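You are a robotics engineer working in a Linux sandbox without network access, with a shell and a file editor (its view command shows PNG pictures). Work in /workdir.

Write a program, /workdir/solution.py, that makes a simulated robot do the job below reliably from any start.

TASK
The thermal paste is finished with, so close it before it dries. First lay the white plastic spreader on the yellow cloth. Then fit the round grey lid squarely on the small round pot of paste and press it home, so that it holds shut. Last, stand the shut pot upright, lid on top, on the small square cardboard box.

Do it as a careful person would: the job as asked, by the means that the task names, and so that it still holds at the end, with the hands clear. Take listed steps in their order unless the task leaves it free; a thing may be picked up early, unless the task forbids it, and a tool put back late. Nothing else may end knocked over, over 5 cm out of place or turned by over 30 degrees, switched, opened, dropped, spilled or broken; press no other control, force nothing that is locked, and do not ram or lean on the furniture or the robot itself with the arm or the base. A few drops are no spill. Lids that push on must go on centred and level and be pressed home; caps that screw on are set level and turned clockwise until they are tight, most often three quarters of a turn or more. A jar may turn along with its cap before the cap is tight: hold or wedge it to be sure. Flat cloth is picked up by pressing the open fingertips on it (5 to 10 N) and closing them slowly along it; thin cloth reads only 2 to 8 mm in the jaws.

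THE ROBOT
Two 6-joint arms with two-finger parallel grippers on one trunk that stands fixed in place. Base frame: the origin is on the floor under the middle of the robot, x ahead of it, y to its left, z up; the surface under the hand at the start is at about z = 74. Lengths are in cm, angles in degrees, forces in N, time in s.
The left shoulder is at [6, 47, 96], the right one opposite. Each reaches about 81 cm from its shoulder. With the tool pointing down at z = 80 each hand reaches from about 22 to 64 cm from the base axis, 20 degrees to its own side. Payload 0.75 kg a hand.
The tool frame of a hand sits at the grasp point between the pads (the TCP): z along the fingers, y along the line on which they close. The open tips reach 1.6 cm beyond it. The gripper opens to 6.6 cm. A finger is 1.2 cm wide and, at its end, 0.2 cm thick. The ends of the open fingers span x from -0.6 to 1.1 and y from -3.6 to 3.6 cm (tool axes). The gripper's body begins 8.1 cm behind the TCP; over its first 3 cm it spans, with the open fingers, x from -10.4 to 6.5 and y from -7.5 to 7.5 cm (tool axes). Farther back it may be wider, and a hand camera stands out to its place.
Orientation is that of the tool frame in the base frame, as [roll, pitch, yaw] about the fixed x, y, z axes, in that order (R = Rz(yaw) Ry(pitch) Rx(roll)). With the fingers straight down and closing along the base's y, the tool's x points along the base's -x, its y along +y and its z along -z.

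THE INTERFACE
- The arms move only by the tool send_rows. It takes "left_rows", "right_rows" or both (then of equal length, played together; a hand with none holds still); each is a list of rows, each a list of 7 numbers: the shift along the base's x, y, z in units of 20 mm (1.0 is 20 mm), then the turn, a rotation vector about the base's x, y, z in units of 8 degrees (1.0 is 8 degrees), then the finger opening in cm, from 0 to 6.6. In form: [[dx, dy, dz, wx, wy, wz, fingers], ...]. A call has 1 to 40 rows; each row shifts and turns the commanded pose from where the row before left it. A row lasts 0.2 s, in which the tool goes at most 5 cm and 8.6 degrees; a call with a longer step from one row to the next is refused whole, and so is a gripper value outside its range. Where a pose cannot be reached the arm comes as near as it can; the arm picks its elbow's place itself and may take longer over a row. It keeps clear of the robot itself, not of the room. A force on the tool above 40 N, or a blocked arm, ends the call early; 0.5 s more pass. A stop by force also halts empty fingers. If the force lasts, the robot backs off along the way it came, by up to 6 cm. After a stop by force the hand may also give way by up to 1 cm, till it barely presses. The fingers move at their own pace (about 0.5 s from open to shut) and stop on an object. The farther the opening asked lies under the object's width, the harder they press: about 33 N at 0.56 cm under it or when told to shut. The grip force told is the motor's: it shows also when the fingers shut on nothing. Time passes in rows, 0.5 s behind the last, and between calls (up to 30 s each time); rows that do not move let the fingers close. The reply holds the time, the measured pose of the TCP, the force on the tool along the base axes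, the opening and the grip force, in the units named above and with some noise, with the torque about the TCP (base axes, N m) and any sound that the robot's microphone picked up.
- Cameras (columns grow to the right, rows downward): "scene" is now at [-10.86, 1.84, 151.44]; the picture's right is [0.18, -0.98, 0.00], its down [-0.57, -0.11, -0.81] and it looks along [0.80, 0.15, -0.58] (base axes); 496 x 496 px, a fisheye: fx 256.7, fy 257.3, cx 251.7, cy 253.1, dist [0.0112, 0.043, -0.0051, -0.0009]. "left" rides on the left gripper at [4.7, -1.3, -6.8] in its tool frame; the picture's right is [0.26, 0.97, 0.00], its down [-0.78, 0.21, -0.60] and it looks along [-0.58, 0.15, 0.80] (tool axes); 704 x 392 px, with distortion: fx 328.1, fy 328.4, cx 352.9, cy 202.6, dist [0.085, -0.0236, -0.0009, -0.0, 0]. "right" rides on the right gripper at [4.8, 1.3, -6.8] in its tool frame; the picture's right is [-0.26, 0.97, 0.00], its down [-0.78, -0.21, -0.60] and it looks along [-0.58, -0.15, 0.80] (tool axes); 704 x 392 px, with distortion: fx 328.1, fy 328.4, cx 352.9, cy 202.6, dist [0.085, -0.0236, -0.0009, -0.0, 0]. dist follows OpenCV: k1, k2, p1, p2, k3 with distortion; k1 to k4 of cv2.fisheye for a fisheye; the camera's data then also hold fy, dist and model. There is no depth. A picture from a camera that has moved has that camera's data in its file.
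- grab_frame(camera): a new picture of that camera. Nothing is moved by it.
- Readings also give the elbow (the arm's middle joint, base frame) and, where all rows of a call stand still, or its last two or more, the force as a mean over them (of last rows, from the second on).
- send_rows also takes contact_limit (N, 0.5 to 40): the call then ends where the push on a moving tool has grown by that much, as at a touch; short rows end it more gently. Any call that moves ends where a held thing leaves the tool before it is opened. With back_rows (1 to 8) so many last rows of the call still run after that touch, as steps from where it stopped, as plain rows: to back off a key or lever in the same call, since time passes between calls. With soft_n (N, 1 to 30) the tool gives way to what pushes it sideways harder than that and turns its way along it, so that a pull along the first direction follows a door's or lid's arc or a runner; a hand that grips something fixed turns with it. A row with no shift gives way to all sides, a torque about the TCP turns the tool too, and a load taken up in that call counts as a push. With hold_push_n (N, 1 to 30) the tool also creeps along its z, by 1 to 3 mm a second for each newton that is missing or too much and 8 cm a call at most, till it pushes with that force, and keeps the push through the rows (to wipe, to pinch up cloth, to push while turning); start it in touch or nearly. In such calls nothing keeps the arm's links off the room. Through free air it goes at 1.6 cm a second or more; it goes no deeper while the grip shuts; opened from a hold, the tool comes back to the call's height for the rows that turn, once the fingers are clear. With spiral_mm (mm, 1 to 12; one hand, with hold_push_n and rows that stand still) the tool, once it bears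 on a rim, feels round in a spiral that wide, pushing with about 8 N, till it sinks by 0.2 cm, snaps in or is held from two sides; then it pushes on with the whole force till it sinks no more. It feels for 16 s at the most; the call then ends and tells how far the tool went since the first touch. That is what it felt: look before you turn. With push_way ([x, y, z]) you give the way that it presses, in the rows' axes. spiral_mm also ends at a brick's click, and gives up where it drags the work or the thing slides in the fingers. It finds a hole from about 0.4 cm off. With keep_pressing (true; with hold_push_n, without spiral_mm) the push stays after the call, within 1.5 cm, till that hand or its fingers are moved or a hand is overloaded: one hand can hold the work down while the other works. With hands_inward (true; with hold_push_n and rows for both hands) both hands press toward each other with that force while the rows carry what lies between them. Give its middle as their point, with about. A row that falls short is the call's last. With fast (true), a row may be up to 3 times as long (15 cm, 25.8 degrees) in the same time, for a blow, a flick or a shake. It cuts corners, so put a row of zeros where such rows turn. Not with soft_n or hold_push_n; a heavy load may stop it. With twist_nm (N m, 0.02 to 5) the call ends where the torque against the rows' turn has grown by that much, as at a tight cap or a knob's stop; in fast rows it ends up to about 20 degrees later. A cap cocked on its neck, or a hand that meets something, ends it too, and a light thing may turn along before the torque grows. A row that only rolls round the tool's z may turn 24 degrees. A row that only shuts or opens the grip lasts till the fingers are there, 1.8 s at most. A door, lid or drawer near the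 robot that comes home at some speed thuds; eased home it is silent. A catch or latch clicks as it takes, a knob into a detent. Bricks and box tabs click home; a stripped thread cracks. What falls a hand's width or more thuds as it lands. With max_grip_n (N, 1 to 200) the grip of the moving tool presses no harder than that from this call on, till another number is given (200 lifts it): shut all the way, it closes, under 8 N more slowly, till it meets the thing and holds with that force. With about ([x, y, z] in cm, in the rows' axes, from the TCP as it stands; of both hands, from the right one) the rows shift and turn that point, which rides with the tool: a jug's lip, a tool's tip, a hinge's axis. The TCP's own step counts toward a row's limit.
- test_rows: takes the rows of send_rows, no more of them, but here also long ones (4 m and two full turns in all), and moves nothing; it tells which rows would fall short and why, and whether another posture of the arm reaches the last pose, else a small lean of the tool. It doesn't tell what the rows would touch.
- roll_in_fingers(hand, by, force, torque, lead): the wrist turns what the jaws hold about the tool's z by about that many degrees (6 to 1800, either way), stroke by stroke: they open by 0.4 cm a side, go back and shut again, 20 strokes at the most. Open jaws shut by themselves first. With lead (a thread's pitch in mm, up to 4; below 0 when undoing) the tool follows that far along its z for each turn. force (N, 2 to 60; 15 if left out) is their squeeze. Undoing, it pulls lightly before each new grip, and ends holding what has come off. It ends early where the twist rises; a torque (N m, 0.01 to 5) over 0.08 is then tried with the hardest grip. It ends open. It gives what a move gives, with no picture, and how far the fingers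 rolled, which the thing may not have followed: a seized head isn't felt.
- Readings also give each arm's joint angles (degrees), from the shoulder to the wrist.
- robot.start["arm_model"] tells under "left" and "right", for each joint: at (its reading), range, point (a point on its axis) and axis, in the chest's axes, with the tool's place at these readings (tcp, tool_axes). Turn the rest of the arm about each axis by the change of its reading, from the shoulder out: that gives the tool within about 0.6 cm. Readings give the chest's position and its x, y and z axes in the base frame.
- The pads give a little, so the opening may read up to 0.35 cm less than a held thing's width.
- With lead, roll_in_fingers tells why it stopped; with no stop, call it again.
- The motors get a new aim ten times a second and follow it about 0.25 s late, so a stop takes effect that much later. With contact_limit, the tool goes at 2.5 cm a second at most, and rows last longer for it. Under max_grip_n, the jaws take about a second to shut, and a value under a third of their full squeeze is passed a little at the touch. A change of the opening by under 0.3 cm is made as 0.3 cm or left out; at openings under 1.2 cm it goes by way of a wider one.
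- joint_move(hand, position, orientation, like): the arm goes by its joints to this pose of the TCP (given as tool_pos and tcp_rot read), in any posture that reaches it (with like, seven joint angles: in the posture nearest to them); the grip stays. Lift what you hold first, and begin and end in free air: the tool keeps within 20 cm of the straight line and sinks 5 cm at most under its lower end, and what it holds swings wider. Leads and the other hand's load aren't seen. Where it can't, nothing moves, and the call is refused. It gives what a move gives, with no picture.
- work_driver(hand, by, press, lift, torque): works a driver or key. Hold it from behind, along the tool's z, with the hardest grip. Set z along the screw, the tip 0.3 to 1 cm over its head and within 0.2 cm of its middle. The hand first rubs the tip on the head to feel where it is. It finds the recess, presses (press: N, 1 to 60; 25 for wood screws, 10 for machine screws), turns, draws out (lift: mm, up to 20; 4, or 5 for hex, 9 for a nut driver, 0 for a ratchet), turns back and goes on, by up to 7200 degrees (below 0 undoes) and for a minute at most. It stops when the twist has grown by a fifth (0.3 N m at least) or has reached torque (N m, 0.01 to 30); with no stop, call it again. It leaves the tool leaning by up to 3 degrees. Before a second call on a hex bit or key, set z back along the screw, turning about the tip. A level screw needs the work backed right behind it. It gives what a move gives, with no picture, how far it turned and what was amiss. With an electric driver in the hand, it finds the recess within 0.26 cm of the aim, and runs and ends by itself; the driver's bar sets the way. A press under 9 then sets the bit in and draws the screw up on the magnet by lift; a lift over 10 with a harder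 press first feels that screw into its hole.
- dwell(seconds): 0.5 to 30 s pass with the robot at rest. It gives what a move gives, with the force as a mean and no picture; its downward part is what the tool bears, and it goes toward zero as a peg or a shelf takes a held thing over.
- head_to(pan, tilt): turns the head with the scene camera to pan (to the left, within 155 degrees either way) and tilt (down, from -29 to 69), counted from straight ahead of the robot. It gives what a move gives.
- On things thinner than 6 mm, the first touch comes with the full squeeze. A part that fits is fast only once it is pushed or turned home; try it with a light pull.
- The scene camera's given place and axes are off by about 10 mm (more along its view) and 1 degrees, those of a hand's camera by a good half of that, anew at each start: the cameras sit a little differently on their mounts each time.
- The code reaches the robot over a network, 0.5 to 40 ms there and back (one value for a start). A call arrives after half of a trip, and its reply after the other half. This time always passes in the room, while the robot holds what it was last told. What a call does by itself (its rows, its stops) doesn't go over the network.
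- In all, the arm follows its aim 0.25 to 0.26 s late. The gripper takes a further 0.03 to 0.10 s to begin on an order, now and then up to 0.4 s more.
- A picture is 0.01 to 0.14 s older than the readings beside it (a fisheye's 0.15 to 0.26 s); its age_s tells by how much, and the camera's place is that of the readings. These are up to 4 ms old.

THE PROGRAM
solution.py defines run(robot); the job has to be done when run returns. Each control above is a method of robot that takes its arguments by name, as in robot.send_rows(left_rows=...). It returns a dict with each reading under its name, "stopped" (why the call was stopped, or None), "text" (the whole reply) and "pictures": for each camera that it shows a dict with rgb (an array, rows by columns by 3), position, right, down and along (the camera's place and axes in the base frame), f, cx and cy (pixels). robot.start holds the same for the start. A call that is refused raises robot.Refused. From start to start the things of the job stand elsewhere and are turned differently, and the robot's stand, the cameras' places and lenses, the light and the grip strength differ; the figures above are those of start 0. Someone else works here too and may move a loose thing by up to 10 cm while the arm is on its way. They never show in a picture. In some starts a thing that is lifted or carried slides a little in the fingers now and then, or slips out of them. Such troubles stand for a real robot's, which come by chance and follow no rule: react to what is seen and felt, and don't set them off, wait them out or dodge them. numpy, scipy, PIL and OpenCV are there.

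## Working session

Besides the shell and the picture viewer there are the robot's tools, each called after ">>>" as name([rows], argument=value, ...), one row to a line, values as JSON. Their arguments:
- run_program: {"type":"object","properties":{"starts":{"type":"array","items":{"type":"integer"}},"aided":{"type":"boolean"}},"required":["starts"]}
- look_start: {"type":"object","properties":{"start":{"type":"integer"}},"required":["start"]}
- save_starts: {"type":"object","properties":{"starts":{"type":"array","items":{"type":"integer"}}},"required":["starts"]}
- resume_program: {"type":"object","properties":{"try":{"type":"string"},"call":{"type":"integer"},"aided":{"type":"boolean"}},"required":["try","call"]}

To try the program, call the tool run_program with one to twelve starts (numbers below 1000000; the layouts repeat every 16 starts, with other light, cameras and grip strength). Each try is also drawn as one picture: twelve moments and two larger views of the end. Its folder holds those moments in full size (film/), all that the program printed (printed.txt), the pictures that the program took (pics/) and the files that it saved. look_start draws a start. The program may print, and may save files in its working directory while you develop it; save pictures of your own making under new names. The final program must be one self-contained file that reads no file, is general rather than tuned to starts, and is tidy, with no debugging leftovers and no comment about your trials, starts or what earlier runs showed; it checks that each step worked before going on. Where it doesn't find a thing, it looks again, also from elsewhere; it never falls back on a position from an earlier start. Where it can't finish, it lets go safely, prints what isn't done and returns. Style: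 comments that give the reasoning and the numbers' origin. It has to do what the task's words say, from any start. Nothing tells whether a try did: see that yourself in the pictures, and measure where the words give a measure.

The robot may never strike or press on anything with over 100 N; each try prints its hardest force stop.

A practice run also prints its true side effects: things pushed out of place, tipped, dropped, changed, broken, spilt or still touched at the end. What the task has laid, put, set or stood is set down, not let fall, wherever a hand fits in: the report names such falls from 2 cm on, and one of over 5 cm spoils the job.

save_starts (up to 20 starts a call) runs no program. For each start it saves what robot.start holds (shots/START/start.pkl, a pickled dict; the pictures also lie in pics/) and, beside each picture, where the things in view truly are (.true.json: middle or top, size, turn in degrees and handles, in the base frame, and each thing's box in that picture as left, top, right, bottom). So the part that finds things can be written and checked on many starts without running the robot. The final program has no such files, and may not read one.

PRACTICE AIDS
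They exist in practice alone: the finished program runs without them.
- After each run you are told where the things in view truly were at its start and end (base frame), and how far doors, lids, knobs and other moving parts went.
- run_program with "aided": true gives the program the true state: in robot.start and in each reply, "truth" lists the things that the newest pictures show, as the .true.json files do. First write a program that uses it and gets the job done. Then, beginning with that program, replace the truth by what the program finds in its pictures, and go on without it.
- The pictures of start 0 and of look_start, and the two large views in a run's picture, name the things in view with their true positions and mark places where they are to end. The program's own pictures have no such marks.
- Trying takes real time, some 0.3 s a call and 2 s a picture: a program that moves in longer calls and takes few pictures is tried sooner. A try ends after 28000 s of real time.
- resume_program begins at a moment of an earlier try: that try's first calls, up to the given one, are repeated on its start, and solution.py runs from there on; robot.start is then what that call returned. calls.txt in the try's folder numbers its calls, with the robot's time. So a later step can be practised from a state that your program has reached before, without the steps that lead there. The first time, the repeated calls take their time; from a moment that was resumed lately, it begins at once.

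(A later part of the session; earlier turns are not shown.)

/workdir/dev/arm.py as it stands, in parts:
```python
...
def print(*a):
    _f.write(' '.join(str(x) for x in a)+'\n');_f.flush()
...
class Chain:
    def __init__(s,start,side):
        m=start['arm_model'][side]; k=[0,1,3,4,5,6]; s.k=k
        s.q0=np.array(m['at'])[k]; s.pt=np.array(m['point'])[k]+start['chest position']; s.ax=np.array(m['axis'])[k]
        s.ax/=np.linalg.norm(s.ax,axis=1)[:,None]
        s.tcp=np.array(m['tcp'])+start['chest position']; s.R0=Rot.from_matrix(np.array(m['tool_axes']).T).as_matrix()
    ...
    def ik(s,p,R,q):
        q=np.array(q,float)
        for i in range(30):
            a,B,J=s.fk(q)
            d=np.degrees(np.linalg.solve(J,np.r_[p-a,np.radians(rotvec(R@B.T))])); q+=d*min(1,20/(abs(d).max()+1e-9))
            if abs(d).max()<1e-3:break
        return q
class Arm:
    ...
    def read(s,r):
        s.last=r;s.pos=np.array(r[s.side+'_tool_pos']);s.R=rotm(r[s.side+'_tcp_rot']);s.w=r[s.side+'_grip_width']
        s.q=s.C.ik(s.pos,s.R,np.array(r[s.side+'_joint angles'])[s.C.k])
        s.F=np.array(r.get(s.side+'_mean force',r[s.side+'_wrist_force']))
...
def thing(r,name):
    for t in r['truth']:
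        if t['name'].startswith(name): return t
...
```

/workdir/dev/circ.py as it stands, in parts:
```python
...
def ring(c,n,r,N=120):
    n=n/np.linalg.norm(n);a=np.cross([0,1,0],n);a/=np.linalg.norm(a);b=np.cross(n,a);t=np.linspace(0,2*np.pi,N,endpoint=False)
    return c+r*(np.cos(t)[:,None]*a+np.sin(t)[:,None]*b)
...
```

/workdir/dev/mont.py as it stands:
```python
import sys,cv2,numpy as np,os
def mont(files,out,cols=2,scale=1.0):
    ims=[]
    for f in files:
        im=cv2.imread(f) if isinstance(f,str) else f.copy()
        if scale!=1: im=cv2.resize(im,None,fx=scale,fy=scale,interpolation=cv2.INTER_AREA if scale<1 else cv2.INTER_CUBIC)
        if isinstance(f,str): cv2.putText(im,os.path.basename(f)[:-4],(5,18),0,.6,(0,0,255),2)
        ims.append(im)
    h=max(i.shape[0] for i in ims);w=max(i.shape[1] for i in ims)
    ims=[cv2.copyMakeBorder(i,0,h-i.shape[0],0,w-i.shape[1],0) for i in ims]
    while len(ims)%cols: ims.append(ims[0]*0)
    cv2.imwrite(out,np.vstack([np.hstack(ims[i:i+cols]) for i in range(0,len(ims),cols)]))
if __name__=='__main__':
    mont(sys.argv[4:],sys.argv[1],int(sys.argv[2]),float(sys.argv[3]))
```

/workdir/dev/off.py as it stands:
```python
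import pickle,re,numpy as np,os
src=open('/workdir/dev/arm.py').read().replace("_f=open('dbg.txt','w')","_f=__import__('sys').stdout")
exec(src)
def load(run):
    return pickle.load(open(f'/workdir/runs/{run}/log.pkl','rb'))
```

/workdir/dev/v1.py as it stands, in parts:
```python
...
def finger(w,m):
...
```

View /workdir/pics/m.png

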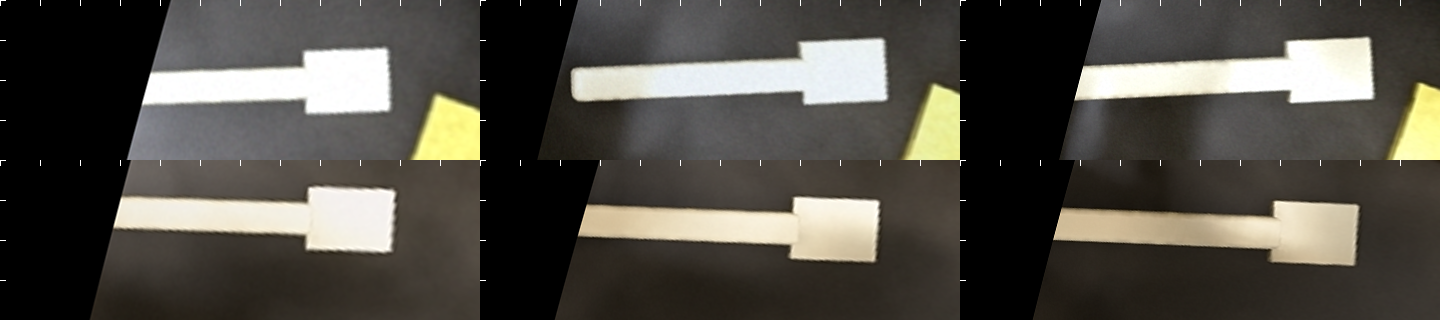

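```bash
mkdir -p /workdir/src; cd /workdir; cat > src/a_base.py <<'E'
"""Put the spreader on the cloth, shut the pot of paste and stand it on the box.

Lengths are in cm, angles in degrees, forces in N; places are in the base frame unless said otherwise.

The right arm does all the work. Its soft joints stick and jump by a millimetre or two and its readings
are some millimetres off, so every thing is measured against the fingertips in the hand camera's picture
just before it is touched, heights are found by touch, and the lid is centred by its own skirt.
"""
import copy
from dataclasses import dataclass

import cv2
import numpy as np
from scipy.optimize import least_squares
from scipy.spatial.transform import Rotation

UP = np.array([0.0, 0.0, 1.0])
TABLE = 74.0                                    # height of the desk, from the task
SHOULDER = np.array([6.0, -47.0, 96.0])         # the right one, from the task
TIP = 1.6                                       # the fingertips reach this far beyond the TCP
WORK_AREA = np.array([[15.0, -55.0], [84.0, 28.0]])     # the part of the desk about the right arm's reach

# Measured sizes of the things. The radii are the mean ones of their faceted outlines.
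LID_RADIUS, LID_HEIGHT = 2.09, 0.7
POT_RADIUS, POT_BORE, POT_HEIGHT = 1.89, 1.71, 1.8
SHUT_HEIGHT = 2.15                              # pot and lid, when the lid is home
BOX_SIDE, BOX_HEIGHT = 12.0, 9.0
CLOTH_SIDE = 15.5
SPREADER_HEIGHT = 0.5
SPREADER_SHAPE = np.array([[-4.1, -0.4], [1.9, -0.4], [1.9, -0.8], [4.1, -0.8],
                           [4.1, 0.8], [1.9, 0.8], [1.9, 0.4], [-4.1, 0.4]])


class Trouble(Exception):
    """A step did not go as planned; it is worth trying again from a fresh look."""


def turn(vector):
    return Rotation.from_rotvec(vector, degrees=True).as_matrix()


def turn_vector(rotation):
    return Rotation.from_matrix(rotation).as_rotvec(degrees=True)


def turn_onto(a, b):
    """The shortest rotation that takes direction a to direction b."""
    return Rotation.align_vectors([b], [a])[0].as_matrix()


def unit(v):
    return v / np.linalg.norm(v, axis=-1, keepdims=True)


def slant(normal):
    return np.degrees(np.arccos(np.clip(normal[2], -1, 1)))


def heading(yaw):
    return turn([0, 0, yaw])[:, 0]


def bearing(place):
    """The yaw of the upright plane in which the right arm works when its hand is at this place."""
    return np.degrees(np.arctan2(place[1] - SHOULDER[1], place[0] - SHOULDER[0]))


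def pointing(yaw, lean=0.0):
    """Tool axes with the fingers down, leant so that they point towards yaw; they close across yaw."""
    return turn([0, 0, yaw]) @ turn([0, -lean, 0]) @ np.diag([-1.0, 1.0, -1.0])


def at_height(place, z):
    return np.array([place[0], place[1], z])


E
cat > src/b_vision.py <<'E'
# ---------------------------------------------------------------------------------------------- seeing

class View:
    """A picture with its camera, and a mask of the pixels that nothing known hides."""

    def __init__(self, picture):
        self.rgb = picture["rgb"].astype(np.float32)
        # The square root evens out the strength of edges in shade and in light.
        self.tone = cv2.GaussianBlur(np.sqrt(self.rgb / 255), (0, 0), 0.8)
        self.place = np.array(picture["position"], float)
        axes = np.array([picture["right"], picture["down"], picture["along"]]).T
        self.axes = Rotation.from_matrix(axes).as_matrix()
        self.focal = np.array([picture["f"], picture.get("fy", picture["f"])])
        self.middle = np.array([picture["cx"], picture["cy"]])
        self.dist = np.array(picture["dist"], float)
        self.fisheye = picture["model"] == "fisheye"
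        self.free = np.pad(np.ones(np.subtract(self.rgb.shape[:2], 6), np.uint8), 3)

    def carried(self, shift, rotation):
        """The same picture with its camera turned about the origin and then shifted."""
        view = copy.copy(self)
        view.place, view.axes = shift + rotation @ self.place, rotation @ self.axes
        return view

    def project(self, points):
        local = (points - self.place) @ self.axes
        xy = local[..., :2] / np.maximum(local[..., 2:], 0.05)
        r2, k = (xy ** 2).sum(-1, keepdims=True), self.dist
        if self.fisheye:
            r = np.sqrt(r2) + 1e-9
            a = np.arctan(r)
            xy = xy * a * (1 + k[0] * a ** 2 + k[1] * a ** 4 + k[2] * a ** 6 + k[3] * a ** 8) / r
        else:
            r2 = np.minimum(r2, 2.0)            # beyond the picture's corners the polynomial folds back
            p = k[[3, 2]]
            xy = xy * (1 + k[0] * r2 + k[1] * r2 ** 2 + k[4] * r2 ** 3 + 2 * (xy @ p)[..., None]) + p * r2
        return np.clip(xy * self.focal + self.middle, -5000, 5000)

    def hide(self, points):
        """Mask a convex body, with a margin of 4 px for its blurred edge."""
        hull = cv2.convexHull(self.project(points).round().astype(np.int32))
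        self.free = self.free.copy()
        cv2.fillConvexPoly(self.free, hull, 0)
        cv2.polylines(self.free, [hull], True, 0, 8)

    def shows(self, pixels):
        return sample(self.free, pixels, cv2.INTER_NEAREST) > 0

    def plan(self, z, scale):
        """The pixels of a grid over the work area at height z, scale points to the cm."""
        (x0, y0), (x1, y1) = WORK_AREA
        x, y = np.mgrid[x0:x1:1 / scale, y0:y1:1 / scale]
        return self.project(np.stack([x, y, np.full_like(x, z)], -1))

    def colours(self, points):
        pixels = self.project(points)
        return sample(self.rgb, pixels)[self.shows(pixels)]


def sample(image, pixels, how=cv2.INTER_LINEAR):
    grid = pixels.astype(np.float32).reshape(len(pixels), -1, 2)
    return cv2.remap(image, grid, None, how).reshape(pixels.shape[:-1] + image.shape[2:])


@dataclass
class Sight:
    """Where a thing was seen: the middle of its top, that face's normal, and how sure the fit is."""
    top: np.ndarray
    normal: np.ndarray
    yaw: float = 0.0
    support: float = 0.0


# An outline is an array of rows [point, tangent, side]. It runs anticlockwise as the camera sees it;
# side is 1 where the inside is the brighter, -1 where the outside is, and 0 where either may be.

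def polyline(corners, spacing, side):
    rows = []
    for a, b in zip(corners, corners[1:]):
        count = max(1, round(np.linalg.norm(b - a) / spacing))
        along = (np.arange(count)[:, None] + 0.5) / count
        rows.append(np.c_[a + (b - a) * along, np.tile(unit(b - a), (count, 1)), np.full(count, side)])
    return np.vstack(rows)


def polygon(shape, top, yaw, spacing):
    corners = np.c_[shape, np.zeros(len(shape))]
    rows = polyline(np.vstack([corners, corners[:1]]), spacing, 1)
    rotation = turn([0, 0, yaw])
    return np.c_[top + rows[:, :3] @ rotation.T, rows[:, 3:6] @ rotation.T, rows[:, 6]]


def circle(middle, normal, radius, side=0, count=72):
    a = unit(np.array([normal[2], 0, -normal[0]]))
    b = np.cross(normal, a)
    angle = np.linspace(0, 2 * np.pi, count, endpoint=False)[:, None]
    return np.c_[middle + radius * (np.cos(angle) * a + np.sin(angle) * b),
                 np.cos(angle) * b - np.sin(angle) * a, np.full(count, side)]


def square(side):
    return np.array([[-1, -1], [1, -1], [1, 1], [-1, 1]]) * side / 2


def find_edges(view, outline, reach):
    """For each outline point, the best edge within reach pixels across the outline."""
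    pixels = view.project(outline[:, :3])
    tangent = unit(view.project(outline[:, :3] + 0.01 * outline[:, 3:6]) - pixels + 1e-9)
    outward = np.c_[-tangent[:, 1], tangent[:, 0]]
    steps = np.arange(-reach - 1, reach + 1.01, 0.25)
    probes = pixels[:, None] + steps[:, None] * outward[:, None]
    tones = sample(view.tone, probes, cv2.INTER_CUBIC)
    fall = tones[:, :-6] - tones[:, 6:]         # over 1.5 px, from inside to outside
    steps, probes, side = steps[3:-3], probes[:, 3:-3], outline[:, 6:]
    strength = np.where(side == 0, np.linalg.norm(fall, axis=2) / np.sqrt(3), side * fall.mean(2))
    peak = (strength >= np.roll(strength, 1, 1)) & (strength >= np.roll(strength, -1, 1)) & view.shows(probes)
    peak[:, [0, -1]] = False
    # A strong edge counts for little more than a fair one, so that the nearer of two wins.
    merit = peak * np.tanh(strength / 0.04) * np.exp(-0.5 * (steps / reach) ** 2)
    rows, best = np.arange(len(outline)), merit.argmax(1)
    found = peak[rows, best] & (strength[rows, best] > 0.008)       # above the cameras' grain
    return probes[rows, best], outward, found, view.shows(pixels)


def fit_outline(sketch, guess, spread, reaches):
    """Move a model onto the picture's edges, searching ever closer.

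    sketch(x) gives pairs (view, outline) for the parameters x, which are expected within spread of guess.
    Returns x and, for all outline points, which of them lie on an edge and which are in view.
    """
    x = guess = np.array(guess, float)
    for reach in reaches:
        edges = [find_edges(view, outline, reach) for view, outline in sketch(x)]
        where, outward, found, shown = (np.concatenate(part) for part in zip(*edges))
        noise = max(0.35, reach / 6)

        def misses(x):
            pixels = np.vstack([view.project(outline[:, :3]) for view, outline in sketch(x)])
            return ((pixels - where) * outward).sum(1)

        def cost(x):
            miss = misses(x)[found & shown] / noise
            # Cauchy's loss, so that points on shadows and print pull but little.
            return np.r_[np.sign(miss) * np.sqrt(np.log1p(miss ** 2)), (x - guess) / spread]

        x = least_squares(cost, x, x_scale=spread, method="lm", xtol=1e-4, ftol=1e-4, max_nfev=80).x
    return x, found & shown & (abs(misses(x)) < 0.9), shown


def share(on_edge, shown):
    return on_edge.sum() / max(shown.sum(), 8)


def match_shape(view, outline, z, scale, yaws, count):
    """The likeliest places and yaws of a flat outline at height z, by the run of the edges in plan."""
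    pixels = view.plan(z, scale)
    tone = cv2.GaussianBlur(sample(view.tone, pixels), (0, 0), 1.2)
    gx, gy = cv2.Sobel(tone, -1, 0, 1) / 8, cv2.Sobel(tone, -1, 1, 0) / 8
    # With doubled angles an edge counts the same whichever of its sides is the brighter.
    doubled = ((gx + 1j * gy) ** 2).mean(2)
    doubled *= cv2.erode(view.shows(pixels).astype(np.uint8), np.ones((5, 5))) / (abs(doubled) + 0.01 ** 2)
    field = [np.ascontiguousarray(part, np.float32) for part in (doubled.real, doubled.imag)]
    half = int(np.linalg.norm(outline[:, :2], axis=1).max() * scale) + 2
    scores = []
    for yaw in yaws:
        spin = np.exp(1j * np.radians(yaw))
        spot = (outline[:, 0] + 1j * outline[:, 1]) * spin * scale + half * (1 + 1j)
        kernel = np.zeros((2 * half + 1,) * 2, complex)
        np.add.at(kernel, (spot.real.round().astype(int), spot.imag.round().astype(int)),
                  -((outline[:, 3] + 1j * outline[:, 4]) * spin) ** 2 / len(outline))
        scores.append(sum(cv2.filter2D(f, -1, k.astype(np.float32), borderType=cv2.BORDER_CONSTANT)
                          for f, k in zip(field, (kernel.real, kernel.imag))))
    score, which = np.max(scores, 0), np.argmax(scores, 0)
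    sights = []
    for _ in range(count):
        i, j = np.unravel_index(score.argmax(), score.shape)
        sights.append(Sight(at_height(WORK_AREA[0] + np.array([i, j]) / scale, z), UP, yaws[which[i, j]], score[i, j]))
        cv2.circle(score, (int(j), int(i)), half // 2, -1.0, -1)
    return [sight for sight in sights if sight.support > 0.12]


def facing(view, ring):
    """Which points of a ring lie on the side of its cylinder that the camera sees."""
    middle = ring[:, :3].mean(0)
    return (unit(ring[:, :3] - middle) * unit(view.place - ring[:, :3])).sum(1) > 0.08


def round_parts(view, kind, top, normal):
    """The rings that show of a lid, an open pot or a shut one: (depth below the top, radius, side, which)."""
    rim = circle(top, normal, POT_RADIUS if kind == "pot" else LID_RADIUS)
    near = facing(view, rim)
    # The top is brighter than the wall under it. Against the glossy desk only the white pot surely is.
    parts = [(0, POT_RADIUS, 1, near | ~near)] if kind == "pot" else [(0, LID_RADIUS, 1, near), (0, LID_RADIUS, 0, ~near)]
    if kind == "pot":
        parts.append((0, POT_BORE, -1, near | ~near))
    if kind != "lid":
        depth = POT_HEIGHT if kind == "pot" else SHUT_HEIGHT
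        foot = circle(top - depth * normal, normal, POT_RADIUS)
        sight_line = view.place - foot[:, :3]
        past_top = foot[:, :3] + sight_line * ((depth - (kind == "shut") * LID_HEIGHT) / (sight_line @ normal))[:, None]
        axis = top - (kind == "shut") * LID_HEIGHT * normal
        clear = np.linalg.norm(past_top - axis, axis=1) > (POT_RADIUS if kind == "pot" else LID_RADIUS) + 0.06
        parts.append((depth, POT_RADIUS, 1, facing(view, foot) & clear))
    return parts


def fit_round(view, kind, guess, spread=(1.0, 1.0, 0.7, 4.0), reaches=(8, 4, 2, 2)):
    """Fit a round thing; spread holds the doubt about x, y, z and the tilt. A circle of known size gives all."""
    parts = round_parts(view, kind, guess.top, guess.normal)

    def rings(x):
        normal = turn([x[3], x[4], 0]) @ guess.normal
        return [circle(x[:3] - depth * normal, normal, radius, side)[which] for depth, radius, side, which in parts]

    x, on_edge, shown = fit_outline(lambda x: [(view, np.vstack(rings(x)))], [*guess.top, 0, 0],
                                    np.array([*spread, spread[3]]), reaches)
    return Sight(x[:3], turn([x[3], x[4], 0]) @ guess.normal, 0.0, share(on_edge, shown)), shown.sum()


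def fit_flat(view, shape, guess, spacing, reaches, spread=(1.0, 1.0, 0.4, 8.0)):
    """Fit a level outline; spread holds the doubt about x, y, z and the yaw."""
    x, on_edge, shown = fit_outline(lambda x: [(view, polygon(shape, x[:3], x[3], spacing))],
                                    [*guess.top, guess.yaw], np.array(spread), reaches)
    return Sight(x[:3], UP, x[3], share(on_edge, shown)), shown.mean()


E
cat > dev/t1.py <<'E'
import sys,pickle,glob,json,time
sys.path.insert(0,'/workdir/dev')
from mont import mont
exec(open('/workdir/src/a_base.py').read());exec(open('/workdir/src/b_vision.py').read())
np.set_printoptions(precision=2,suppress=True,linewidth=200)
NAMES={'spreader':'paste spreader','pot':'pot of','lid':'lid of','box':'boxed','cloth':'yellow lint'}
def load(run): return pickle.load(open(f'/workdir/runs/{run}/log.pkl','rb'))
def truth(things,k):
    for t in things:
        if t['name'].startswith(NAMES[k]): return t
def scenes():
    for d in sorted(glob.glob('/workdir/shots/*'),key=lambda s:int(s.split('/')[-1])):
        st=pickle.load(open(d+'/start.pkl','rb'));yield d.split('/')[-1],st['pictures']['scene'],json.load(open(d+'/pics/000_scene.true.json'))['things']
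    for run in('007_start16','007_start17'):
        L=load(run);r=[e[3] for e in L if e[0]=='scene'][0];yield run,r['pictures']['scene'],L[0][3]['truth']
E
cat > dev/t2.py <<'E'
from t1 import *
O={'lid':(circle(np.zeros(3),UP,LID_RADIUS),74.7,6,[0]),'pot':(circle(np.zeros(3),UP,POT_RADIUS),75.8,6,[0]),
'spreader':(polygon(SPREADER_SHAPE,np.zeros(3),0,.25),74.3,6,range(0,360,8)),'box':(polygon(square(12),np.zeros(3),0,.5),83,2.5,range(0,90,6))}
for n,pic,th in scenes():
    V=View(pic);s=n+' ';t0=time.time()
    for k,(o,z,sc,ys) in O.items():
        t=truth(th,k)
        if not t: s+=f'| {k} -- ';continue
        C=match_shape(V,o,z,sc,list(ys),8);d=[np.linalg.norm(c.top[:2]-t['centre'][:2]) for c in C];i=int(np.argmin(d))
        s+=f'| {k} #{i} d{d[i]:.1f} s{C[i].support:.2f}/{C[0 if i else 1].support:.2f} '
    print(s,'%.1fs'%(time.time()-t0))
E
cd dev; python3 t2.py
```

```text
0 | lid #1 d3.4 s0.89/0.94 | pot #0 d3.2 s0.93/0.89 | spreader #0 d3.0 s0.76/0.67 | box #0 d3.5 s0.84/0.64  1.1s
1 | lid #1 d1.5 s0.87/0.93 | pot #2 d0.4 s0.65/0.92 | spreader #0 d1.1 s0.73/0.67 | box #0 d1.3 s0.68/0.60  1.0s
2 | lid #1 d1.8 s0.81/0.94 | pot #6 d1.3 s0.50/0.93 | spreader #0 d1.6 s0.74/0.67 | box #0 d2.5 s0.78/0.61  1.0s
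3 | lid #1 d1.2 s0.86/0.92 | pot #6 d1.3 s0.49/0.91 | spreader #0 d1.0 s0.75/0.68 | box #0 d1.5 s0.86/0.63  1.0s
4 | lid #1 d2.4 s0.91/0.93 | pot #0 d2.2 s0.93/0.90 | spreader #0 d2.2 s0.76/0.71 | box #0 d2.1 s0.86/0.63  1.0s
5 | lid #1 d1.9 s0.88/0.93 | pot #5 d1.4 s0.57/0.93 | spreader #0 d1.6 s0.73/0.67 | box #0 d1.5 s0.64/0.59  1.0s
6 | lid #1 d1.5 s0.88/0.93 | pot #7 d1.0 s0.56/0.94 | spreader #0 d1.4 s0.73/0.70 | box #0 d1.4 s0.89/0.55  1.0s
7 | lid #1 d2.1 s0.84/0.92 | pot #0 d2.2 s0.91/0.83 | spreader #0 d2.1 s0.76/0.67 | box #0 d2.2 s0.71/0.53  1.0s
8 | lid #1 d3.3 s0.89/0.94 | pot #0 d2.8 s0.94/0.90 | spreader #0 d2.6 s0.74/0.67 | box #0 d4.6 s0.86/0.70  1.0s
9 | lid #1 d1.1 s0.87/0.93 | pot #2 d0.8 s0.64/0.92 | spreader #0 d0.7 s0.74/0.67 | box #1 d1.0 s0.52/0.54  1.0s
10 | lid #1 d1.6 s0.88/0.94 | pot #4 d0.9 s0.55/0.94 | spreader #0 d1.0 s0.78/0.66 | box #5 d8.8 s0.44/0.57  1.0s
11 | lid #1 d1.7 s0.88/0.95 | pot #0 d1.9 s0.94/0.87 | spreader #0 d2.0 s0.75/0.65 | box #0 d1.7 s0.86/0.56  1.0s
12 | lid #1 d0.5 s0.81/0.89 | pot #0 d0.4 s0.86/0.80 | spreader #0 d0.3 s0.78/0.65 | box #7 d6.2 s0.42/0.53  1.0s
13 | lid #1 d1.5 s0.87/0.88 | pot #3 d1.5 s0.64/0.87 | spreader #0 d1.3 s0.74/0.66 | box #0 d1.6 s0.82/0.64  1.0s
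14 | lid #1 d2.4 s0.84/0.94 | pot #0 d2.1 s0.94/0.84 | spreader #0 d2.0 s0.71/0.67 | box #0 d2.5 s0.64/0.64  1.1s
15 | lid #1 d3.3 s0.87/0.95 | pot #0 d2.4 s0.95/0.87 | spreader #0 d2.7 s0.74/0.66 | box #5 d2.8 s0.53/0.88  1.0s
100 | lid #1 d1.7 s0.87/0.89 | pot #3 d1.2 s0.60/0.89 | spreader #0 d1.6 s0.75/0.69 | box #0 d1.9 s0.86/0.60  1.1s
101 | lid #1 d2.7 s0.88/0.95 | pot #0 d2.3 s0.96/0.89 | spreader #0 d2.2 s0.72/0.68 | box #4 d2.6 s0.46/0.60  1.1s
102 | lid #1 d1.3 s0.88/0.94 | pot #4 d0.9 s0.60/0.94 | spreader #0 d1.0 s0.72/0.67 | box #0 d1.3 s0.89/0.56  1.1s
103 | lid #1 d0.7 s0.90/0.93 | pot #3 d0.5 s0.65/0.93 | spreader #0 d0.7 s0.75/0.65 | box #0 d0.9 s0.74/0.60  1.1s
104 | lid #1 d0.7 s0.84/0.92 | pot #6 d0.5 s0.54/0.92 | spreader #0 d0.7 s0.74/0.64 | box #0 d6.9 s0.61/0.58  1.0s
105 | lid #1 d1.4 s0.88/0.92 | pot #0 d1.5 s0.91/0.87 | spreader #0 d1.5 s0.72/0.67 | box #0 d1.6 s0.80/0.59  1.1s
106 | lid #1 d1.0 s0.86/0.92 | pot #3 d0.2 s0.62/0.92 | spreader #0 d1.0 s0.77/0.69 | box #3 d0.5 s0.47/0.57  1.0s
107 | lid #1 d2.4 s0.84/0.95 | pot #6 d1.5 s0.53/0.94 | spreader #0 d2.5 s0.76/0.65 | box #6 d2.5 s0.49/0.64  1.1s
108 | lid #0 d3.0 s0.92/0.86 | pot #6 d3.6 s0.53/0.91 | spreader #0 d3.5 s0.76/0.65 | box #0 d6.3 s0.71/0.61  1.1s
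109 | lid #1 d0.7 s0.87/0.91 | pot #0 d0.9 s0.91/0.86 | spreader #0 d0.6 s0.74/0.65 | box #0 d0.8 s0.69/0.65  1.1s
110 | lid #1 d2.4 s0.85/0.96 | pot #6 d1.6 s0.47/0.94 | spreader #0 d2.4 s0.74/0.68 | box #0 d3.7 s0.67/0.62  1.0s
111 | lid #1 d1.3 s0.88/0.94 | pot #0 d1.1 s0.94/0.88 | spreader #0 d1.2 s0.76/0.66 | box #0 d1.9 s0.89/0.62  1.0s
112 | lid #1 d0.7 s0.89/0.93 | pot #0 d0.5 s0.94/0.88 | spreader #0 d0.2 s0.71/0.66 | box #0 d1.2 s0.66/0.63  1.0s
113 | lid #1 d3.0 s0.88/0.94 | pot #2 d2.4 s0.67/0.94 | spreader #0 d3.4 s0.72/0.66 | box #0 d2.9 s0.59/0.55  1.0s
114 | lid #1 d0.6 s0.84/0.92 | pot #3 d0.5 s0.69/0.92 | spreader #0 d0.6 s0.74/0.65 | box #0 d0.6 s0.69/0.54  1.0s
115 | lid #1 d1.0 s0.88/0.93 | pot #7 d0.1 s0.49/0.94 | spreader #0 d1.2 s0.76/0.67 | box #0 d2.0 s0.67/0.63  1.0s
007_start16 | lid #1 d1.2 s0.87/0.90 | pot #4 d1.0 s0.59/0.89 | spreader #0 d1.0 s0.73/0.65 | box #0 d0.8 s0.82/0.68  1.0s
007_start17 | lid #1 d0.7 s0.89/0.93 | pot #3 d0.3 s0.59/0.92 | spreader #0 d0.6 s0.76/0.67 | box #0 d0.9 s0.86/0.62  1.0s
```

```bash
cd /workdir; sed -n '1,60p' runs/007_start16/dbg.txt | grep -v "^grip" | cut -c1-260 | sed -n '1,12p'; cd dev; cat > t3.py <<'E'
from t1 import *
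import off
st=pickle.load(open('/workdir/shots/0/start.pkl','rb'));C=off.Chain(st,'right');print(np.array(st['arm_model']['right']['range']).tolist())
q0=np.array(st['right_joint angles'])[C.k]
def q(p,l): return C.ik(p,pointing(bearing(p),l),np.r_[bearing(p),20,110,0,45,0])
for n,pic,th in list(scenes())[:16]:
    P={k:np.array(truth(th,k)['centre']) if truth(th,k) else None for k in NAMES};D={k:np.hypot(*(p-SHOULDER)[:2]) for k,p in P.items()}
    need=[l for l in range(0,60) if np.hypot(D['box']-20*np.sin(np.radians(l)),88+20*np.cos(np.radians(l))-96)<59.3][0]
    print(n,{k:round(float(v)) for k,v in D.items()},'need',need,'potx',P['pot'][0],'q5',q(at_height(P['pot'],75.9),need)[4].round(),'spr',P['spreader'][:2],round((truth(th,'spreader')['yaw']-bearing(P['spreader'])+90)%180-90))
E
python3 t3.py
```

```text
0 0 75.7 right hand would fall short: row 20, 21, 22, 23, 24, 25, 26, 27, 28, 29, 30, 31, 32, 33, 34, 35, 36, 37, 38, 39, 40 (row 20: the arm would meet the robot's body; short by 0.5 cm and 0.0 degrees; no cl
0 0 78 right hand would fall short: row 26, 27, 28, 29, 30, 31, 32, 33, 34, 35, 36, 37, 38, 39, 40 (row 26: the arm would meet the robot's body; short by 0.6 cm and 0.0 degrees; no clear posture reaches the 
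0 0 81 right hand would fall short: row 28, 29, 30, 31, 32, 33, 34, 35, 36, 37, 38, 39, 40 (row 28: the arm would meet the robot's body; short by 0.4 cm and 0.0 degrees; no clear posture reaches the last pos
45 0 75.7 right hand would fall short: row 19, 20, 21, 22, 23, 24, 25, 26, 27, 28, 29, 30, 31, 32, 33, 34, 35, 36, 37, 38, 39, 40 (row 19: the arm would meet the robot's body; short by 0.5 cm and 0.0 degrees; n
45 0 78 right hand would fall short: row 19, 20, 21, 22, 23, 24, 25, 26, 27, 28, 29, 30, 31, 32, 33, 34, 35, 36, 37, 38, 39, 40 (row 19: the arm would meet the robot's body; short by 0.4 cm and 0.0 degrees; n
45 0 81 right hand would fall short: row 22, 23, 24, 25, 26, 27, 28, 29, 30, 31, 32, 33, 34, 35, 36, 37, 38, 39, 40 (row 22: the arm would meet the robot's body; short by 0.4 cm and 0.0 degrees; no clear post
90 0 75.7 right hand would fall short: row 20, 21, 22, 23, 24, 25, 26, 27, 28, 29, 30, 31, 32, 33, 34, 35, 36, 37, 38, 39, 40 (row 20: the arm would meet the robot's body; short by 0.8 cm and 0.0 degrees; no cl
90 0 78 right hand would fall short: row 20, 21, 22, 23, 24, 25, 26, 27, 28, 29, 30, 31, 32, 33, 34, 35, 36, 37, 38, 39, 40 (row 20: the arm would meet the robot's body; short by 0.6 cm and 0.0 degrees; no cl
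90 0 81 right hand would fall short: row 22, 23, 24, 25, 26, 27, 28, 29, 30, 31, 32, 33, 34, 35, 36, 37, 38, 39, 40 (row 22: the arm would meet the robot's body; short by 0.7 cm and 0.0 degrees; no clear post
135 0 75.7 right hand would fall short: row 20, 21, 22, 23, 24, 25, 26, 27, 28, 29, 30, 31, 32, 33, 34, 35, 36, 37, 38, 39, 40 (row 20: the arm would meet the robot's body; short by 0.7 cm and 0.0 degrees; no cl
135 0 78 right hand would fall short: row 20, 21, 22, 23, 24, 25, 26, 27, 28, 29, 30, 31, 32, 33, 34, 35, 36, 37, 38, 39, 40 (row 20: the arm would meet the robot's body; short by 0.6 cm and 0.0 degrees; no cl
135 0 81 right hand would fall short: row 23, 24, 25, 26, 27, 28, 29, 30, 31, 32, 33, 34, 35, 36, 37, 38, 39, 40 (row 23: the arm would meet the robot's body; short by 0.7 cm and 0.0 degrees; no clear posture 
[[-175.0, 175.0], [-104.0, 70.0], [0.0, 0.0], [2.0, 178.0], [-175.0, 175.0], [-105.0, 126.0], [-175.0, 175.0]]
0 {'spreader': 37, 'pot': 37, 'lid': 33, 'box': 47, 'cloth': 52} need 0 potx 33.4 q5 36.0 spr [ 24.3 -14.5] 55
1 {'spreader': 53, 'pot': 47, 'lid': 42, 'box': 63, 'cloth': 63} need 14 potx 38.5 q5 28.0 spr [35.1 -2.5] -43
2 {'spreader': 40, 'pot': 41, 'lid': 37, 'box': 61, 'cloth': 54} need 8 potx 38.6 q5 31.0 spr [ 31.2 -16.4] 4
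3 {'spreader': 38, 'pot': 44, 'lid': 42, 'box': 54, 'cloth': 57} need 0 potx 44.9 q5 47.0 spr [ 34.7 -21.6] 74
4 {'spreader': 36, 'pot': 40, 'lid': 35, 'box': 48, 'cloth': 56} need 0 potx 35.9 q5 40.0 spr [ 28.  -18.4] -9
5 {'spreader': 48, 'pot': 38, 'lid': 39, 'box': 64, 'cloth': 59} need 16 potx 33.3 q5 14.0 spr [ 40.  -12.8] -32
6 {'spreader': 49, 'pot': 41, 'lid': 39, 'box': 53, 'cloth': 59} need 0 potx 32.9 q5 42.0 spr [ 38.3 -10.6] -56
7 {'spreader': 44, 'pot': 37, 'lid': 35, 'box': 51, 'cloth': 56} need 0 potx 33.2 q5 37.0 spr [ 31.7 -11. ] -80
8 {'spreader': 49, 'pot': 44, 'lid': 39, 'box': 63, 'cloth': 59} need 14 potx 38.3 q5 24.0 spr [ 37.8 -10. ] 1
9 {'spreader': 52, 'pot': 38, 'lid': 44, 'box': 67, 'cloth': 61} need 26 potx 37.6 q5 -2.0 spr [ 45.8 -14.2] 15
10 {'spreader': 49, 'pot': 39, 'lid': 44, 'box': 68, 'cloth': 61} need 28 potx 34.9 q5 -5.0 spr [36.2 -8.5] -87
11 {'spreader': 49, 'pot': 39, 'lid': 42, 'box': 61, 'cloth': 63} need 9 potx 32.3 q5 26.0 spr [33.6 -6.6] -48
12 {'spreader': 48, 'pot': 34, 'lid': 39, 'box': 57, 'cloth': 59} need 0 potx 33.4 q5 33.0 spr [35.3 -8.9] 84
13 {'spreader': 41, 'pot': 52, 'lid': 44, 'box': 62, 'cloth': 61} need 12 potx 47.9 q5 39.0 spr [ 38.2 -21.4] -54
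14 {'spreader': 41, 'pot': 33, 'lid': 35, 'box': 54, 'cloth': 56} need 0 potx 25.9 q5 32.0 spr [ 26.8 -11.5] 45
15 {'spreader': 36, 'pot': 40, 'lid': 35, 'box': 60, 'cloth': 56} need 6 potx 27.2 q5 32.0 spr [ 29.7 -20. ] -48
```

```bash
cd /workdir; cat > src/c_find.py <<'E'
def likely_places(view, kind):
    """Places where the picture may show this thing, the likeliest first."""
    if kind == "cloth":
        return yellow_patches(view)
    if kind == "box":
        sights = match_shape(view, polygon(square(BOX_SIDE), np.zeros(3), 0, 0.5), TABLE + BOX_HEIGHT, 2.5, range(0, 90, 6), 12)
        return [sight for sight in sights if is_box_top(view, sight)]
    if kind == "spreader":
        sights = match_shape(view, polygon(SPREADER_SHAPE, np.zeros(3), 0, 0.25), TABLE + 0.3, 6, range(0, 360, 8), 8)
        return [sight for sight in sights if is_white_stick(view, sight)]
    radius, height = {"lid": (LID_RADIUS, LID_HEIGHT), "pot": (POT_RADIUS, POT_HEIGHT), "shut": (LID_RADIUS, SHUT_HEIGHT)}[kind]
    sights = match_shape(view, circle(np.zeros(3), UP, radius), TABLE + height, 6, [0], 5)
    if view.fisheye:
        # From afar the two round things differ only in that the open pot is the brighter.
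        pair = [sight for sight in sights[:2] if sight.support > 0.55]
        pair.sort(key=lambda sight: view.colours(circle(sight.top, UP, 1.2)[:, :3]).sum(), reverse=kind == "pot")
        sights[:len(pair)] = pair
    return sights


def is_yellow(rgb):
    """Red and green alike and far above blue; cardboard has clearly less green than red."""
    red, green, blue = np.moveaxis(rgb, -1, 0)
    return (blue < 0.68 * green) & (green > 0.78 * red) & (green < 1.12 * red) & (green > 70)


def yellow_patches(view):
    scale = 2
    pixels = view.plan(TABLE, scale)
    mask = (is_yellow(sample(view.rgb, pixels)) & view.shows(pixels)).astype(np.uint8)
    count, labels = cv2.connectedComponents(cv2.morphologyEx(mask, cv2.MORPH_OPEN, np.ones((5, 5))))
    sights = []
    for label in range(1, count):
        cells = np.argwhere(labels == label).astype(np.float32) / scale
        middle, sides, yaw = cv2.minAreaRect(cells)
        # The patch's rectangle stays true when a finger covers some of it. Support falls as it departs from the cloth's.
        support = np.prod(np.minimum(np.array(sides) / CLOTH_SIDE, CLOTH_SIDE / np.maximum(sides, 1)))
        if support > 0.35 and len(cells) / scale ** 2 > 0.25 * CLOTH_SIDE ** 2:
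            sights.append(Sight(at_height(WORK_AREA[0] + middle, TABLE), UP, yaw, support))
    return sorted(sights, key=lambda sight: -sight.support)


def patch(sight, xs, ys):
    x, y = np.meshgrid(xs, ys)
    return sight.top + np.c_[x.ravel(), y.ravel(), 0 * x.ravel()] @ turn([0, 0, sight.yaw]).T


def is_box_top(view, sight):
    """The top is tan with a teal band; the mat is green all over, and the cloth and the disks have no teal."""
    red, green, blue = view.colours(patch(sight, *[np.linspace(-5.3, 5.3, 16)] * 2)).T
    if len(red) < 80:
        return False
    teal = (green > 1.12 * red) & (green > 60)
    tan = (red > 1.1 * blue) & (red > green) & (red > 100)
    return 0.06 < teal.mean() < 0.5 and tan.mean() > 0.3


def is_white_stick(view, sight):
    along = np.linspace(-3.3, 1.5, 12)
    middle, left, right = (view.colours(patch(sight, along, [y])) for y in (0, 1.1, -1.1))
    if min(len(middle), len(left), len(right)) < 4:
        return False
    # Blue tells white from the yellow cloth as well as from the dark desk.
    middle, left, right = (np.median(strip[:, 2]) for strip in (middle, left, right))
    return middle > 1.2 * max(left, right)


def sharpen(view, kind, guess):
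    """Measure the thing that is about at guess in a hand camera's picture; None if it is not that thing."""
    if kind == "cloth":
        return guess if guess.support > 0.7 else None
    if kind == "box":
        sight, shown = fit_flat(view, square(BOX_SIDE), guess, 0.5, (12, 6, 3))
        return sight if sight.support > 0.45 and shown > 0.35 and is_box_top(view, sight) else None
    if kind == "spreader":
        # Only the blade tells one end from the other, so both ways round are tried.
        fits = [fit_flat(view, SPREADER_SHAPE, Sight(guess.top, UP, guess.yaw + flip), 0.2, (12, 6, 3)) for flip in (0, 180)]
        sight, shown = max(fits, key=lambda fit: fit[0].support)
        return sight if sight.support > 0.45 and shown > 0.45 and is_white_stick(view, sight) else None
    # A round picture fits a big far circle as well as a small near one. The pot's rim has an inner edge too,
    # and a lid on the pot is 1.5 cm higher than one on the desk.
    pot, shown = fit_round(view, "pot", guess)
    if pot.support > 0.62 and shown > 90 and abs(pot.top[2] - TABLE - POT_HEIGHT) < 1.0:
        return pot if kind == "pot" else None
    if kind == "pot":
        return None
    lid, shown = fit_round(view, "lid", guess)
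    height = LID_HEIGHT if kind == "lid" else SHUT_HEIGHT
    return lid if lid.support > 0.6 and shown > 45 and abs(lid.top[2] - TABLE - height) < 0.85 else None


def recognise(view, kind):
    for guess in likely_places(view, kind)[:4]:
        sight = sharpen(view, kind, guess)
        if sight:
            return sight
    return None


# The finger's shape in tool axes, fitted to its silhouette: a tip 1.0 wide and 0.15 thick, from which
# the edges spread by these amounts for each cm up the finger.
FINGER_X = ((0.5, 0.165), (-0.5, -0.35))        # the side towards the camera, and the one away from it
FINGER_Y = ((0.0, 0.095), (0.15, 0.52))         # the inner face and the outer one


def finger_corners(opening, hand, back):
    """The corners near-inner, near-outer, far-inner, far-outer of one finger, back cm up from its tip."""
    return np.array([[x + dx * back, hand * (opening / 2 + y + dy * back), TIP - back]
                     for x, dx in FINGER_X for y, dy in FINGER_Y])


def finger_outline(opening):
    rows = []
    for hand in (-1, 1):
        tip, up = finger_corners(opening, hand, 0), finger_corners(opening, hand, 1.5)
        rows.append(polyline(np.array([up[1], tip[1], tip[0], tip[2], up[2]])[::hand], 0.12, -1))
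    return np.vstack(rows)


class HandCamera:
    """The right hand's camera, with what has been learnt about its mount and the tool's true tilt."""

    def __init__(self, robot, arm):
        self.robot, self.arm = robot, arm
        view = View(robot.start["pictures"]["right"]).carried(-arm.axes.T @ arm.place, arm.axes.T)
        self.told_place, self.told_axes = view.place, view.axes
        self.mount = np.zeros(6)                # shift and turn from the told mount to the true one
        self.tilt = np.eye(3)                   # from the tool's axes as read to its true ones

    def grab(self):
        """A new picture in tool axes, by the told mount, and the tool's pose as read with it."""
        view = View(self.robot.grab_frame(camera="right")["pictures"]["right"])
        axes = view.axes @ self.told_axes.T
        place = view.place - axes @ self.told_place
        view.place, view.axes = self.told_place, self.told_axes
        return view, place, axes

    @staticmethod
    def remounted(view, mount):
        rotation = turn(mount[3:])
        return view.carried(view.place + mount[:3] - rotation @ view.place, rotation)

    def calibrate(self, shots):
        """Fit the mount to the fingertips in pairs (picture, opening); False if they did not stand out."""
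        def sketch(mount):
            return [(self.remounted(view, mount), finger_outline(opening)) for view, opening in shots]

        # The task gives about 0.6 cm (more along the view) and 0.6 degrees for the mount's error.
        mount, on_edge, shown = fit_outline(sketch, np.zeros(6), np.array([1, 1, 1, 0.6, 0.6, 0.6]), (50, 25, 12, 6, 3, 2))
        dbg('calib', mount, share(on_edge, shown))  #DBG
        if share(on_edge, shown) < 0.7:
            return False
        self.mount = mount
        return True

    def look(self):
        """A new picture in the base frame with the fingers masked; tcp and tool give the tool's pose in it."""
        view, place, axes = self.grab()
        view = self.remounted(view, self.mount)
        for hand in (-1, 1):
            view.hide(np.vstack([finger_corners(self.arm.opening, hand, back) for back in (0, 3, 5, 6.5)]))
        view = view.carried(place, self.tilt @ axes)
        view.tcp, view.tool = place, self.tilt @ axes
        keep(view, self)  #DBG
        return view

    def level_by(self, view, sight):
        """A round top that lies flat shows how the tool truly tilts. Returns the sight put right by that."""
        if sight.support < 0.7 or slant(sight.normal) > 7:
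            return sight
        correction = turn_onto(sight.normal, UP)
        self.tilt = correction @ self.tilt
        return Sight(view.tcp + correction @ (sight.top - view.tcp), UP, sight.yaw, sight.support)


E
cat > dev/t4.py <<'E'
from t1 import *
exec(open('/workdir/src/c_find.py').read())
dbg=print;keep=lambda *a:0
class A:pass
class Rb:
    def grab_frame(s,camera):return s.r
def rig(run):
    L=load(run);rb=Rb();rb.start=L[0][3];a=A();a.place=np.array(rb.start['right_tool_pos']);a.axes=Rotation.from_euler('xyz',rb.start['right_tcp_rot'],degrees=True).as_matrix()
    H=HandCamera(rb,a);shots=[]
    for t,cp,cR,r in L:
        if 'right_grip_width' in r:a.opening=r['right_grip_width']
        if t=='tips' and a.opening<6: rb.r=r;shots.append((H.grab()[0],a.opening))
    H.calibrate(shots)
    for i,(t,cp,cR,r) in enumerate(L):
        if 'right_grip_width' in r:a.opening=r['right_grip_width']
        if i and 'right' in r.get('pictures',{}) and t!='tips':
            rb.r=r;yield i,t,H.look(),L[0][3]['truth']
if __name__=='__main__':
  if sys.argv[1]=='scene':
    for n,pic,th in scenes():
        V=View(pic);s=n+' '
        for k in NAMES:
            t=truth(th,k);C=likely_places(V,k);d=[np.linalg.norm(c.top[:2]-t['centre'][:2]) for c in C]
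            s+=f'| {k} '+(' '.join('%.1f'%x for x in d[:2]))
        print(s)
  else:
    for run in sys.argv[1:]:
      for i,t,V,th in rig(run):
        s=f'{i} {t:9}';t0=time.time()
        for k in [*NAMES,'shut']:
            S=recognise(V,k);tt=truth(th,k if k!='shut' else 'pot')
            if S: s+=f'| {k} {np.linalg.norm(S.top[:2]-tt["centre"][:2]):.1f} z{S.top[2]:.1f} s{S.support:.2f} t{slant(S.normal):.0f}'
        print(s)
      print(time.time()-t0)
E
cd dev; python3 t4.py scene; python3 t4.py 007_start16 007_start17 009_start9
```

```text
0 | spreader 3.0| pot 3.2 8.9| lid 3.4 13.8| box 3.5 11.0| cloth 3.6
1 | spreader 1.1 46.9| pot 1.4 10.9| lid 1.5 9.8| box 1.3| cloth 1.0
2 | spreader 1.6 40.6| pot 1.6 10.5| lid 1.8 13.9| box 2.5 3.6| cloth 1.4
3 | spreader 1.0| pot 1.3 8.5| lid 1.2 7.9| box 1.5| cloth 1.6
4 | spreader 2.2 33.8| pot 2.2 10.3| lid 2.4 6.1| box 2.1 6.3| cloth 2.0
5 | spreader 1.6 41.8| pot 1.9 12.3| lid 1.9 9.0| box 1.5| cloth 1.6
6 | spreader 1.4 22.9| pot 1.4 14.2| lid 1.5 14.8| box 1.4| cloth 1.8
7 | spreader 2.1 38.9| pot 2.2 5.4| lid 2.1 9.7| box 2.2 8.3| cloth 2.5
8 | spreader 2.6 32.5| pot 2.8 8.5| lid 3.3 14.0| box 4.6| cloth 2.2
9 | spreader 0.7| pot 0.8 8.8| lid 1.1 7.5| box 1.0 7.5| cloth 0.3
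10 | spreader 1.0| pot 1.3 13.9| lid 1.6 11.7| box 2.4| cloth 1.4
11 | spreader 2.0 37.4| pot 1.9 8.5| lid 1.7 11.6| box 1.7 6.1| cloth 2.3
12 | spreader 0.3| pot 0.4 6.9| lid 0.5 7.2| box 8.6 7.9| cloth 0.4
13 | spreader 1.3| pot 1.5 11.2| lid 1.5 14.0| box 1.6 4.2| cloth 1.7
14 | spreader 2.0 43.3| pot 2.1 10.3| lid 2.4 14.1| box 2.5 8.8| cloth 2.1
15 | spreader 2.7| pot 2.4 14.7| lid 3.3 20.5| box 4.7| cloth 1.6
100 | spreader 1.6 38.9| pot 1.7 9.3| lid 1.7 7.1| box 1.9 5.5| cloth 2.2
101 | spreader 2.2 38.5| pot 2.3 8.1| lid 2.7 12.8| box | cloth 2.1
102 | spreader 1.0 23.4| pot 1.0 15.6| lid 1.3 13.6| box 1.3 3.3| cloth 0.7
103 | spreader 0.7| pot 0.9 8.2| lid 0.7 7.0| box 0.9 7.1| cloth 1.2
104 | spreader 0.7| pot 0.9 11.6| lid 0.7 11.4| box | cloth 0.5
105 | spreader 1.5 32.3| pot 1.5 7.5| lid 1.4 8.6| box 1.6| cloth 1.6
106 | spreader 1.0| pot 1.1 13.5| lid 1.0 11.9| box 0.5| cloth 1.5
107 | spreader 2.5 32.6| pot 2.4 7.6| lid 2.4 12.3| box 3.4| cloth 2.5
108 | spreader 3.5 44.2| pot 4.1 42.7| lid 4.6 3.0| box 6.3| cloth 3.5
109 | spreader 0.6| pot 0.9 11.6| lid 0.7 13.4| box 0.8 8.6| cloth 1.1
110 | spreader 2.4 42.1| pot 2.3 13.1| lid 2.4 12.5| box 3.7 6.2| cloth 3.2
111 | spreader 1.2| pot 1.1 16.7| lid 1.3 19.3| box 1.9| cloth 1.5
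112 | spreader 0.2| pot 0.5 11.5| lid 0.7 10.7| box 1.2| cloth 0.8
113 | spreader 3.4 47.1| pot 3.2 10.0| lid 3.0 11.4| box 5.8| cloth 4.1
114 | spreader 0.6| pot 0.7 11.9| lid 0.6 12.5| box 0.6 7.4| cloth 1.0
115 | spreader 1.2| pot 1.1 7.7| lid 1.0 8.2| box 2.0| cloth 1.0
007_start16 | spreader 1.0| pot 1.1 10.4| lid 1.2 11.9| box 0.8| cloth 1.3
007_start17 | spreader 0.6 50.7| pot 0.7 10.5| lid 0.7 10.2| box 0.9| cloth 1.0
calib [-0.57  0.61 -0.01 -0.31 -0.09 -0.16] 1.0
6 survey   | pot 1.0 z76.0 s0.91 t3| lid 1.2 z75.2 s1.00 t2| box 4.5 z82.9 s0.65 t0| shut 27.4 z75.3 s0.61 t9
8 cloth    | lid 59.6 z75.3 s0.65 t6| cloth 1.8 z74.0 s0.91 t0| shut 48.7 z76.2 s0.68 t6
16 spreader 
18 spreader | spreader 0.6 z74.1 s0.74 t0
20 spreader | spreader 0.5 z74.4 s0.71 t0
23 pot of   | spreader 0.5 z73.9 s0.93 t0| pot 0.5 z76.4 s0.95 t2| lid 1.0 z75.2 s1.00 t2| shut 35.3 z76.6 s0.65 t3
25 pot of   | spreader 0.4 z75.1 s0.98 t0| pot 0.5 z76.2 s0.89 t2| lid 1.0 z75.1 s1.00 t2
27 pot of   | lid 12.4 z74.8 s0.71 t6
30 lid of   | spreader 57.4 z74.5 s0.90 t0| pot 0.3 z76.1 s0.87 t2| lid 0.5 z75.0 s1.00 t2
32 lid of   | lid 0.5 z74.9 s1.00 t2
34 lid of   | lid 0.5 z74.8 s0.97 t2
37 box      | spreader 58.6 z73.9 s0.78 t0| shut 54.5 z77.0 s0.72 t4
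39 box      | spreader 58.3 z74.1 s0.80 t0
2.425307035446167
calib [-0.11  0.54  0.26 -0.11  0.02 -0.11] 1.0
6 survey   | lid 0.7 z75.0 s1.00 t2
8 cloth    | lid 51.9 z75.0 s0.67 t2| cloth 1.6 z74.0 s0.91 t0| shut 41.8 z76.0 s0.67 t4
16 spreader | spreader 49.4 z74.6 s0.91 t0| pot 0.9 z76.0 s0.96 t2| lid 11.1 z74.2 s0.76 t19
18 spreader | spreader 0.4 z74.3 s1.00 t0| pot 0.6 z75.8 s0.93 t2
20 spreader | spreader 0.4 z74.5 s0.83 t0
23 pot of   | pot 0.6 z76.4 s0.93 t1| lid 0.7 z74.6 s1.00 t2
25 pot of   | pot 0.3 z76.3 s0.91 t1| lid 0.4 z74.6 s1.00 t2
27 pot of   | pot 0.3 z76.2 s0.98 t1| lid 11.8 z74.0 s0.67 t9
30 lid of   | pot 1.3 z75.9 s0.64 t3| lid 0.6 z75.1 s1.00 t2
32 lid of   | lid 0.3 z75.1 s1.00 t2| shut 22.5 z76.0 s0.72 t12
34 lid of   | lid 0.2 z74.9 s0.99 t2
37 box      | box 0.1 z83.9 s0.73 t0| shut 53.0 z76.4 s0.67 t6
39 box      | box 0.4 z83.4 s0.72 t0
2.4467837810516357
calib [-0.16  0.55 -0.57 -0.43 -0.02  0.29] 1.0
12 pot of   | spreader 1.2 z74.5 s0.89 t0| pot 0.1 z76.1 s0.89 t2| lid 0.3 z74.5 s1.00 t1
14 pot of   | spreader 1.3 z74.7 s0.93 t0| pot 0.2 z76.2 s0.89 t2| lid 0.3 z74.5 s1.00 t1
16 pot of   | pot 0.2 z76.2 s0.99 t2| lid 0.1 z74.6 s1.00 t2| shut 7.8 z75.7 s0.68 t5
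18 pot of   | spreader 1.1 z74.5 s0.94 t0| pot 0.2 z76.2 s0.97 t2| lid 0.4 z74.6 s1.00 t1
20 pot of   | spreader 2.4 z74.5 s0.73 t0| pot 0.4 z76.2 s0.96 t1| lid 9.9 z75.0 s0.99 t1
22 pot of   | spreader 1.6 z74.5 s0.80 t0| pot 0.2 z76.1 s0.91 t1| lid 8.0 z75.1 s1.00 t1| shut 38.4 z76.4 s1.00 t10
24 pot of   | pot 0.1 z76.2 s0.98 t2| lid 0.2 z74.6 s1.00 t2| shut 1.1 z76.8 s0.68 t4
26 lid of   | lid 0.2 z74.7 s1.00 t2
28 lid of   | lid 0.1 z74.7 s1.00 t1
30 lid of   | lid 0.3 z74.7 s1.00 t2
32 lid of   | spreader 0.8 z74.1 s0.55 t0| lid 0.3 z74.7 s1.00 t1
34 lid of   | spreader 0.9 z75.1 s0.98 t0| pot 0.4 z76.4 s0.90 t1| lid 0.4 z74.8 s1.00 t1
36 lid of   | lid 0.2 z74.7 s1.00 t1| box 17.3 z83.1 s0.78 t0| shut 40.0 z76.2 s0.83 t8
38 lid of   | lid 0.1 z74.8 s1.00 t2| shut 8.7 z75.9 s0.71 t13
57 lid of   | lid 0.2 z74.7 s0.97 t1
70 gripped  | lid 0.4 z74.9 s0.91 t1
72 held     
77 over     
87 over     
94 over     
101 over     
2.4039602279663086
```

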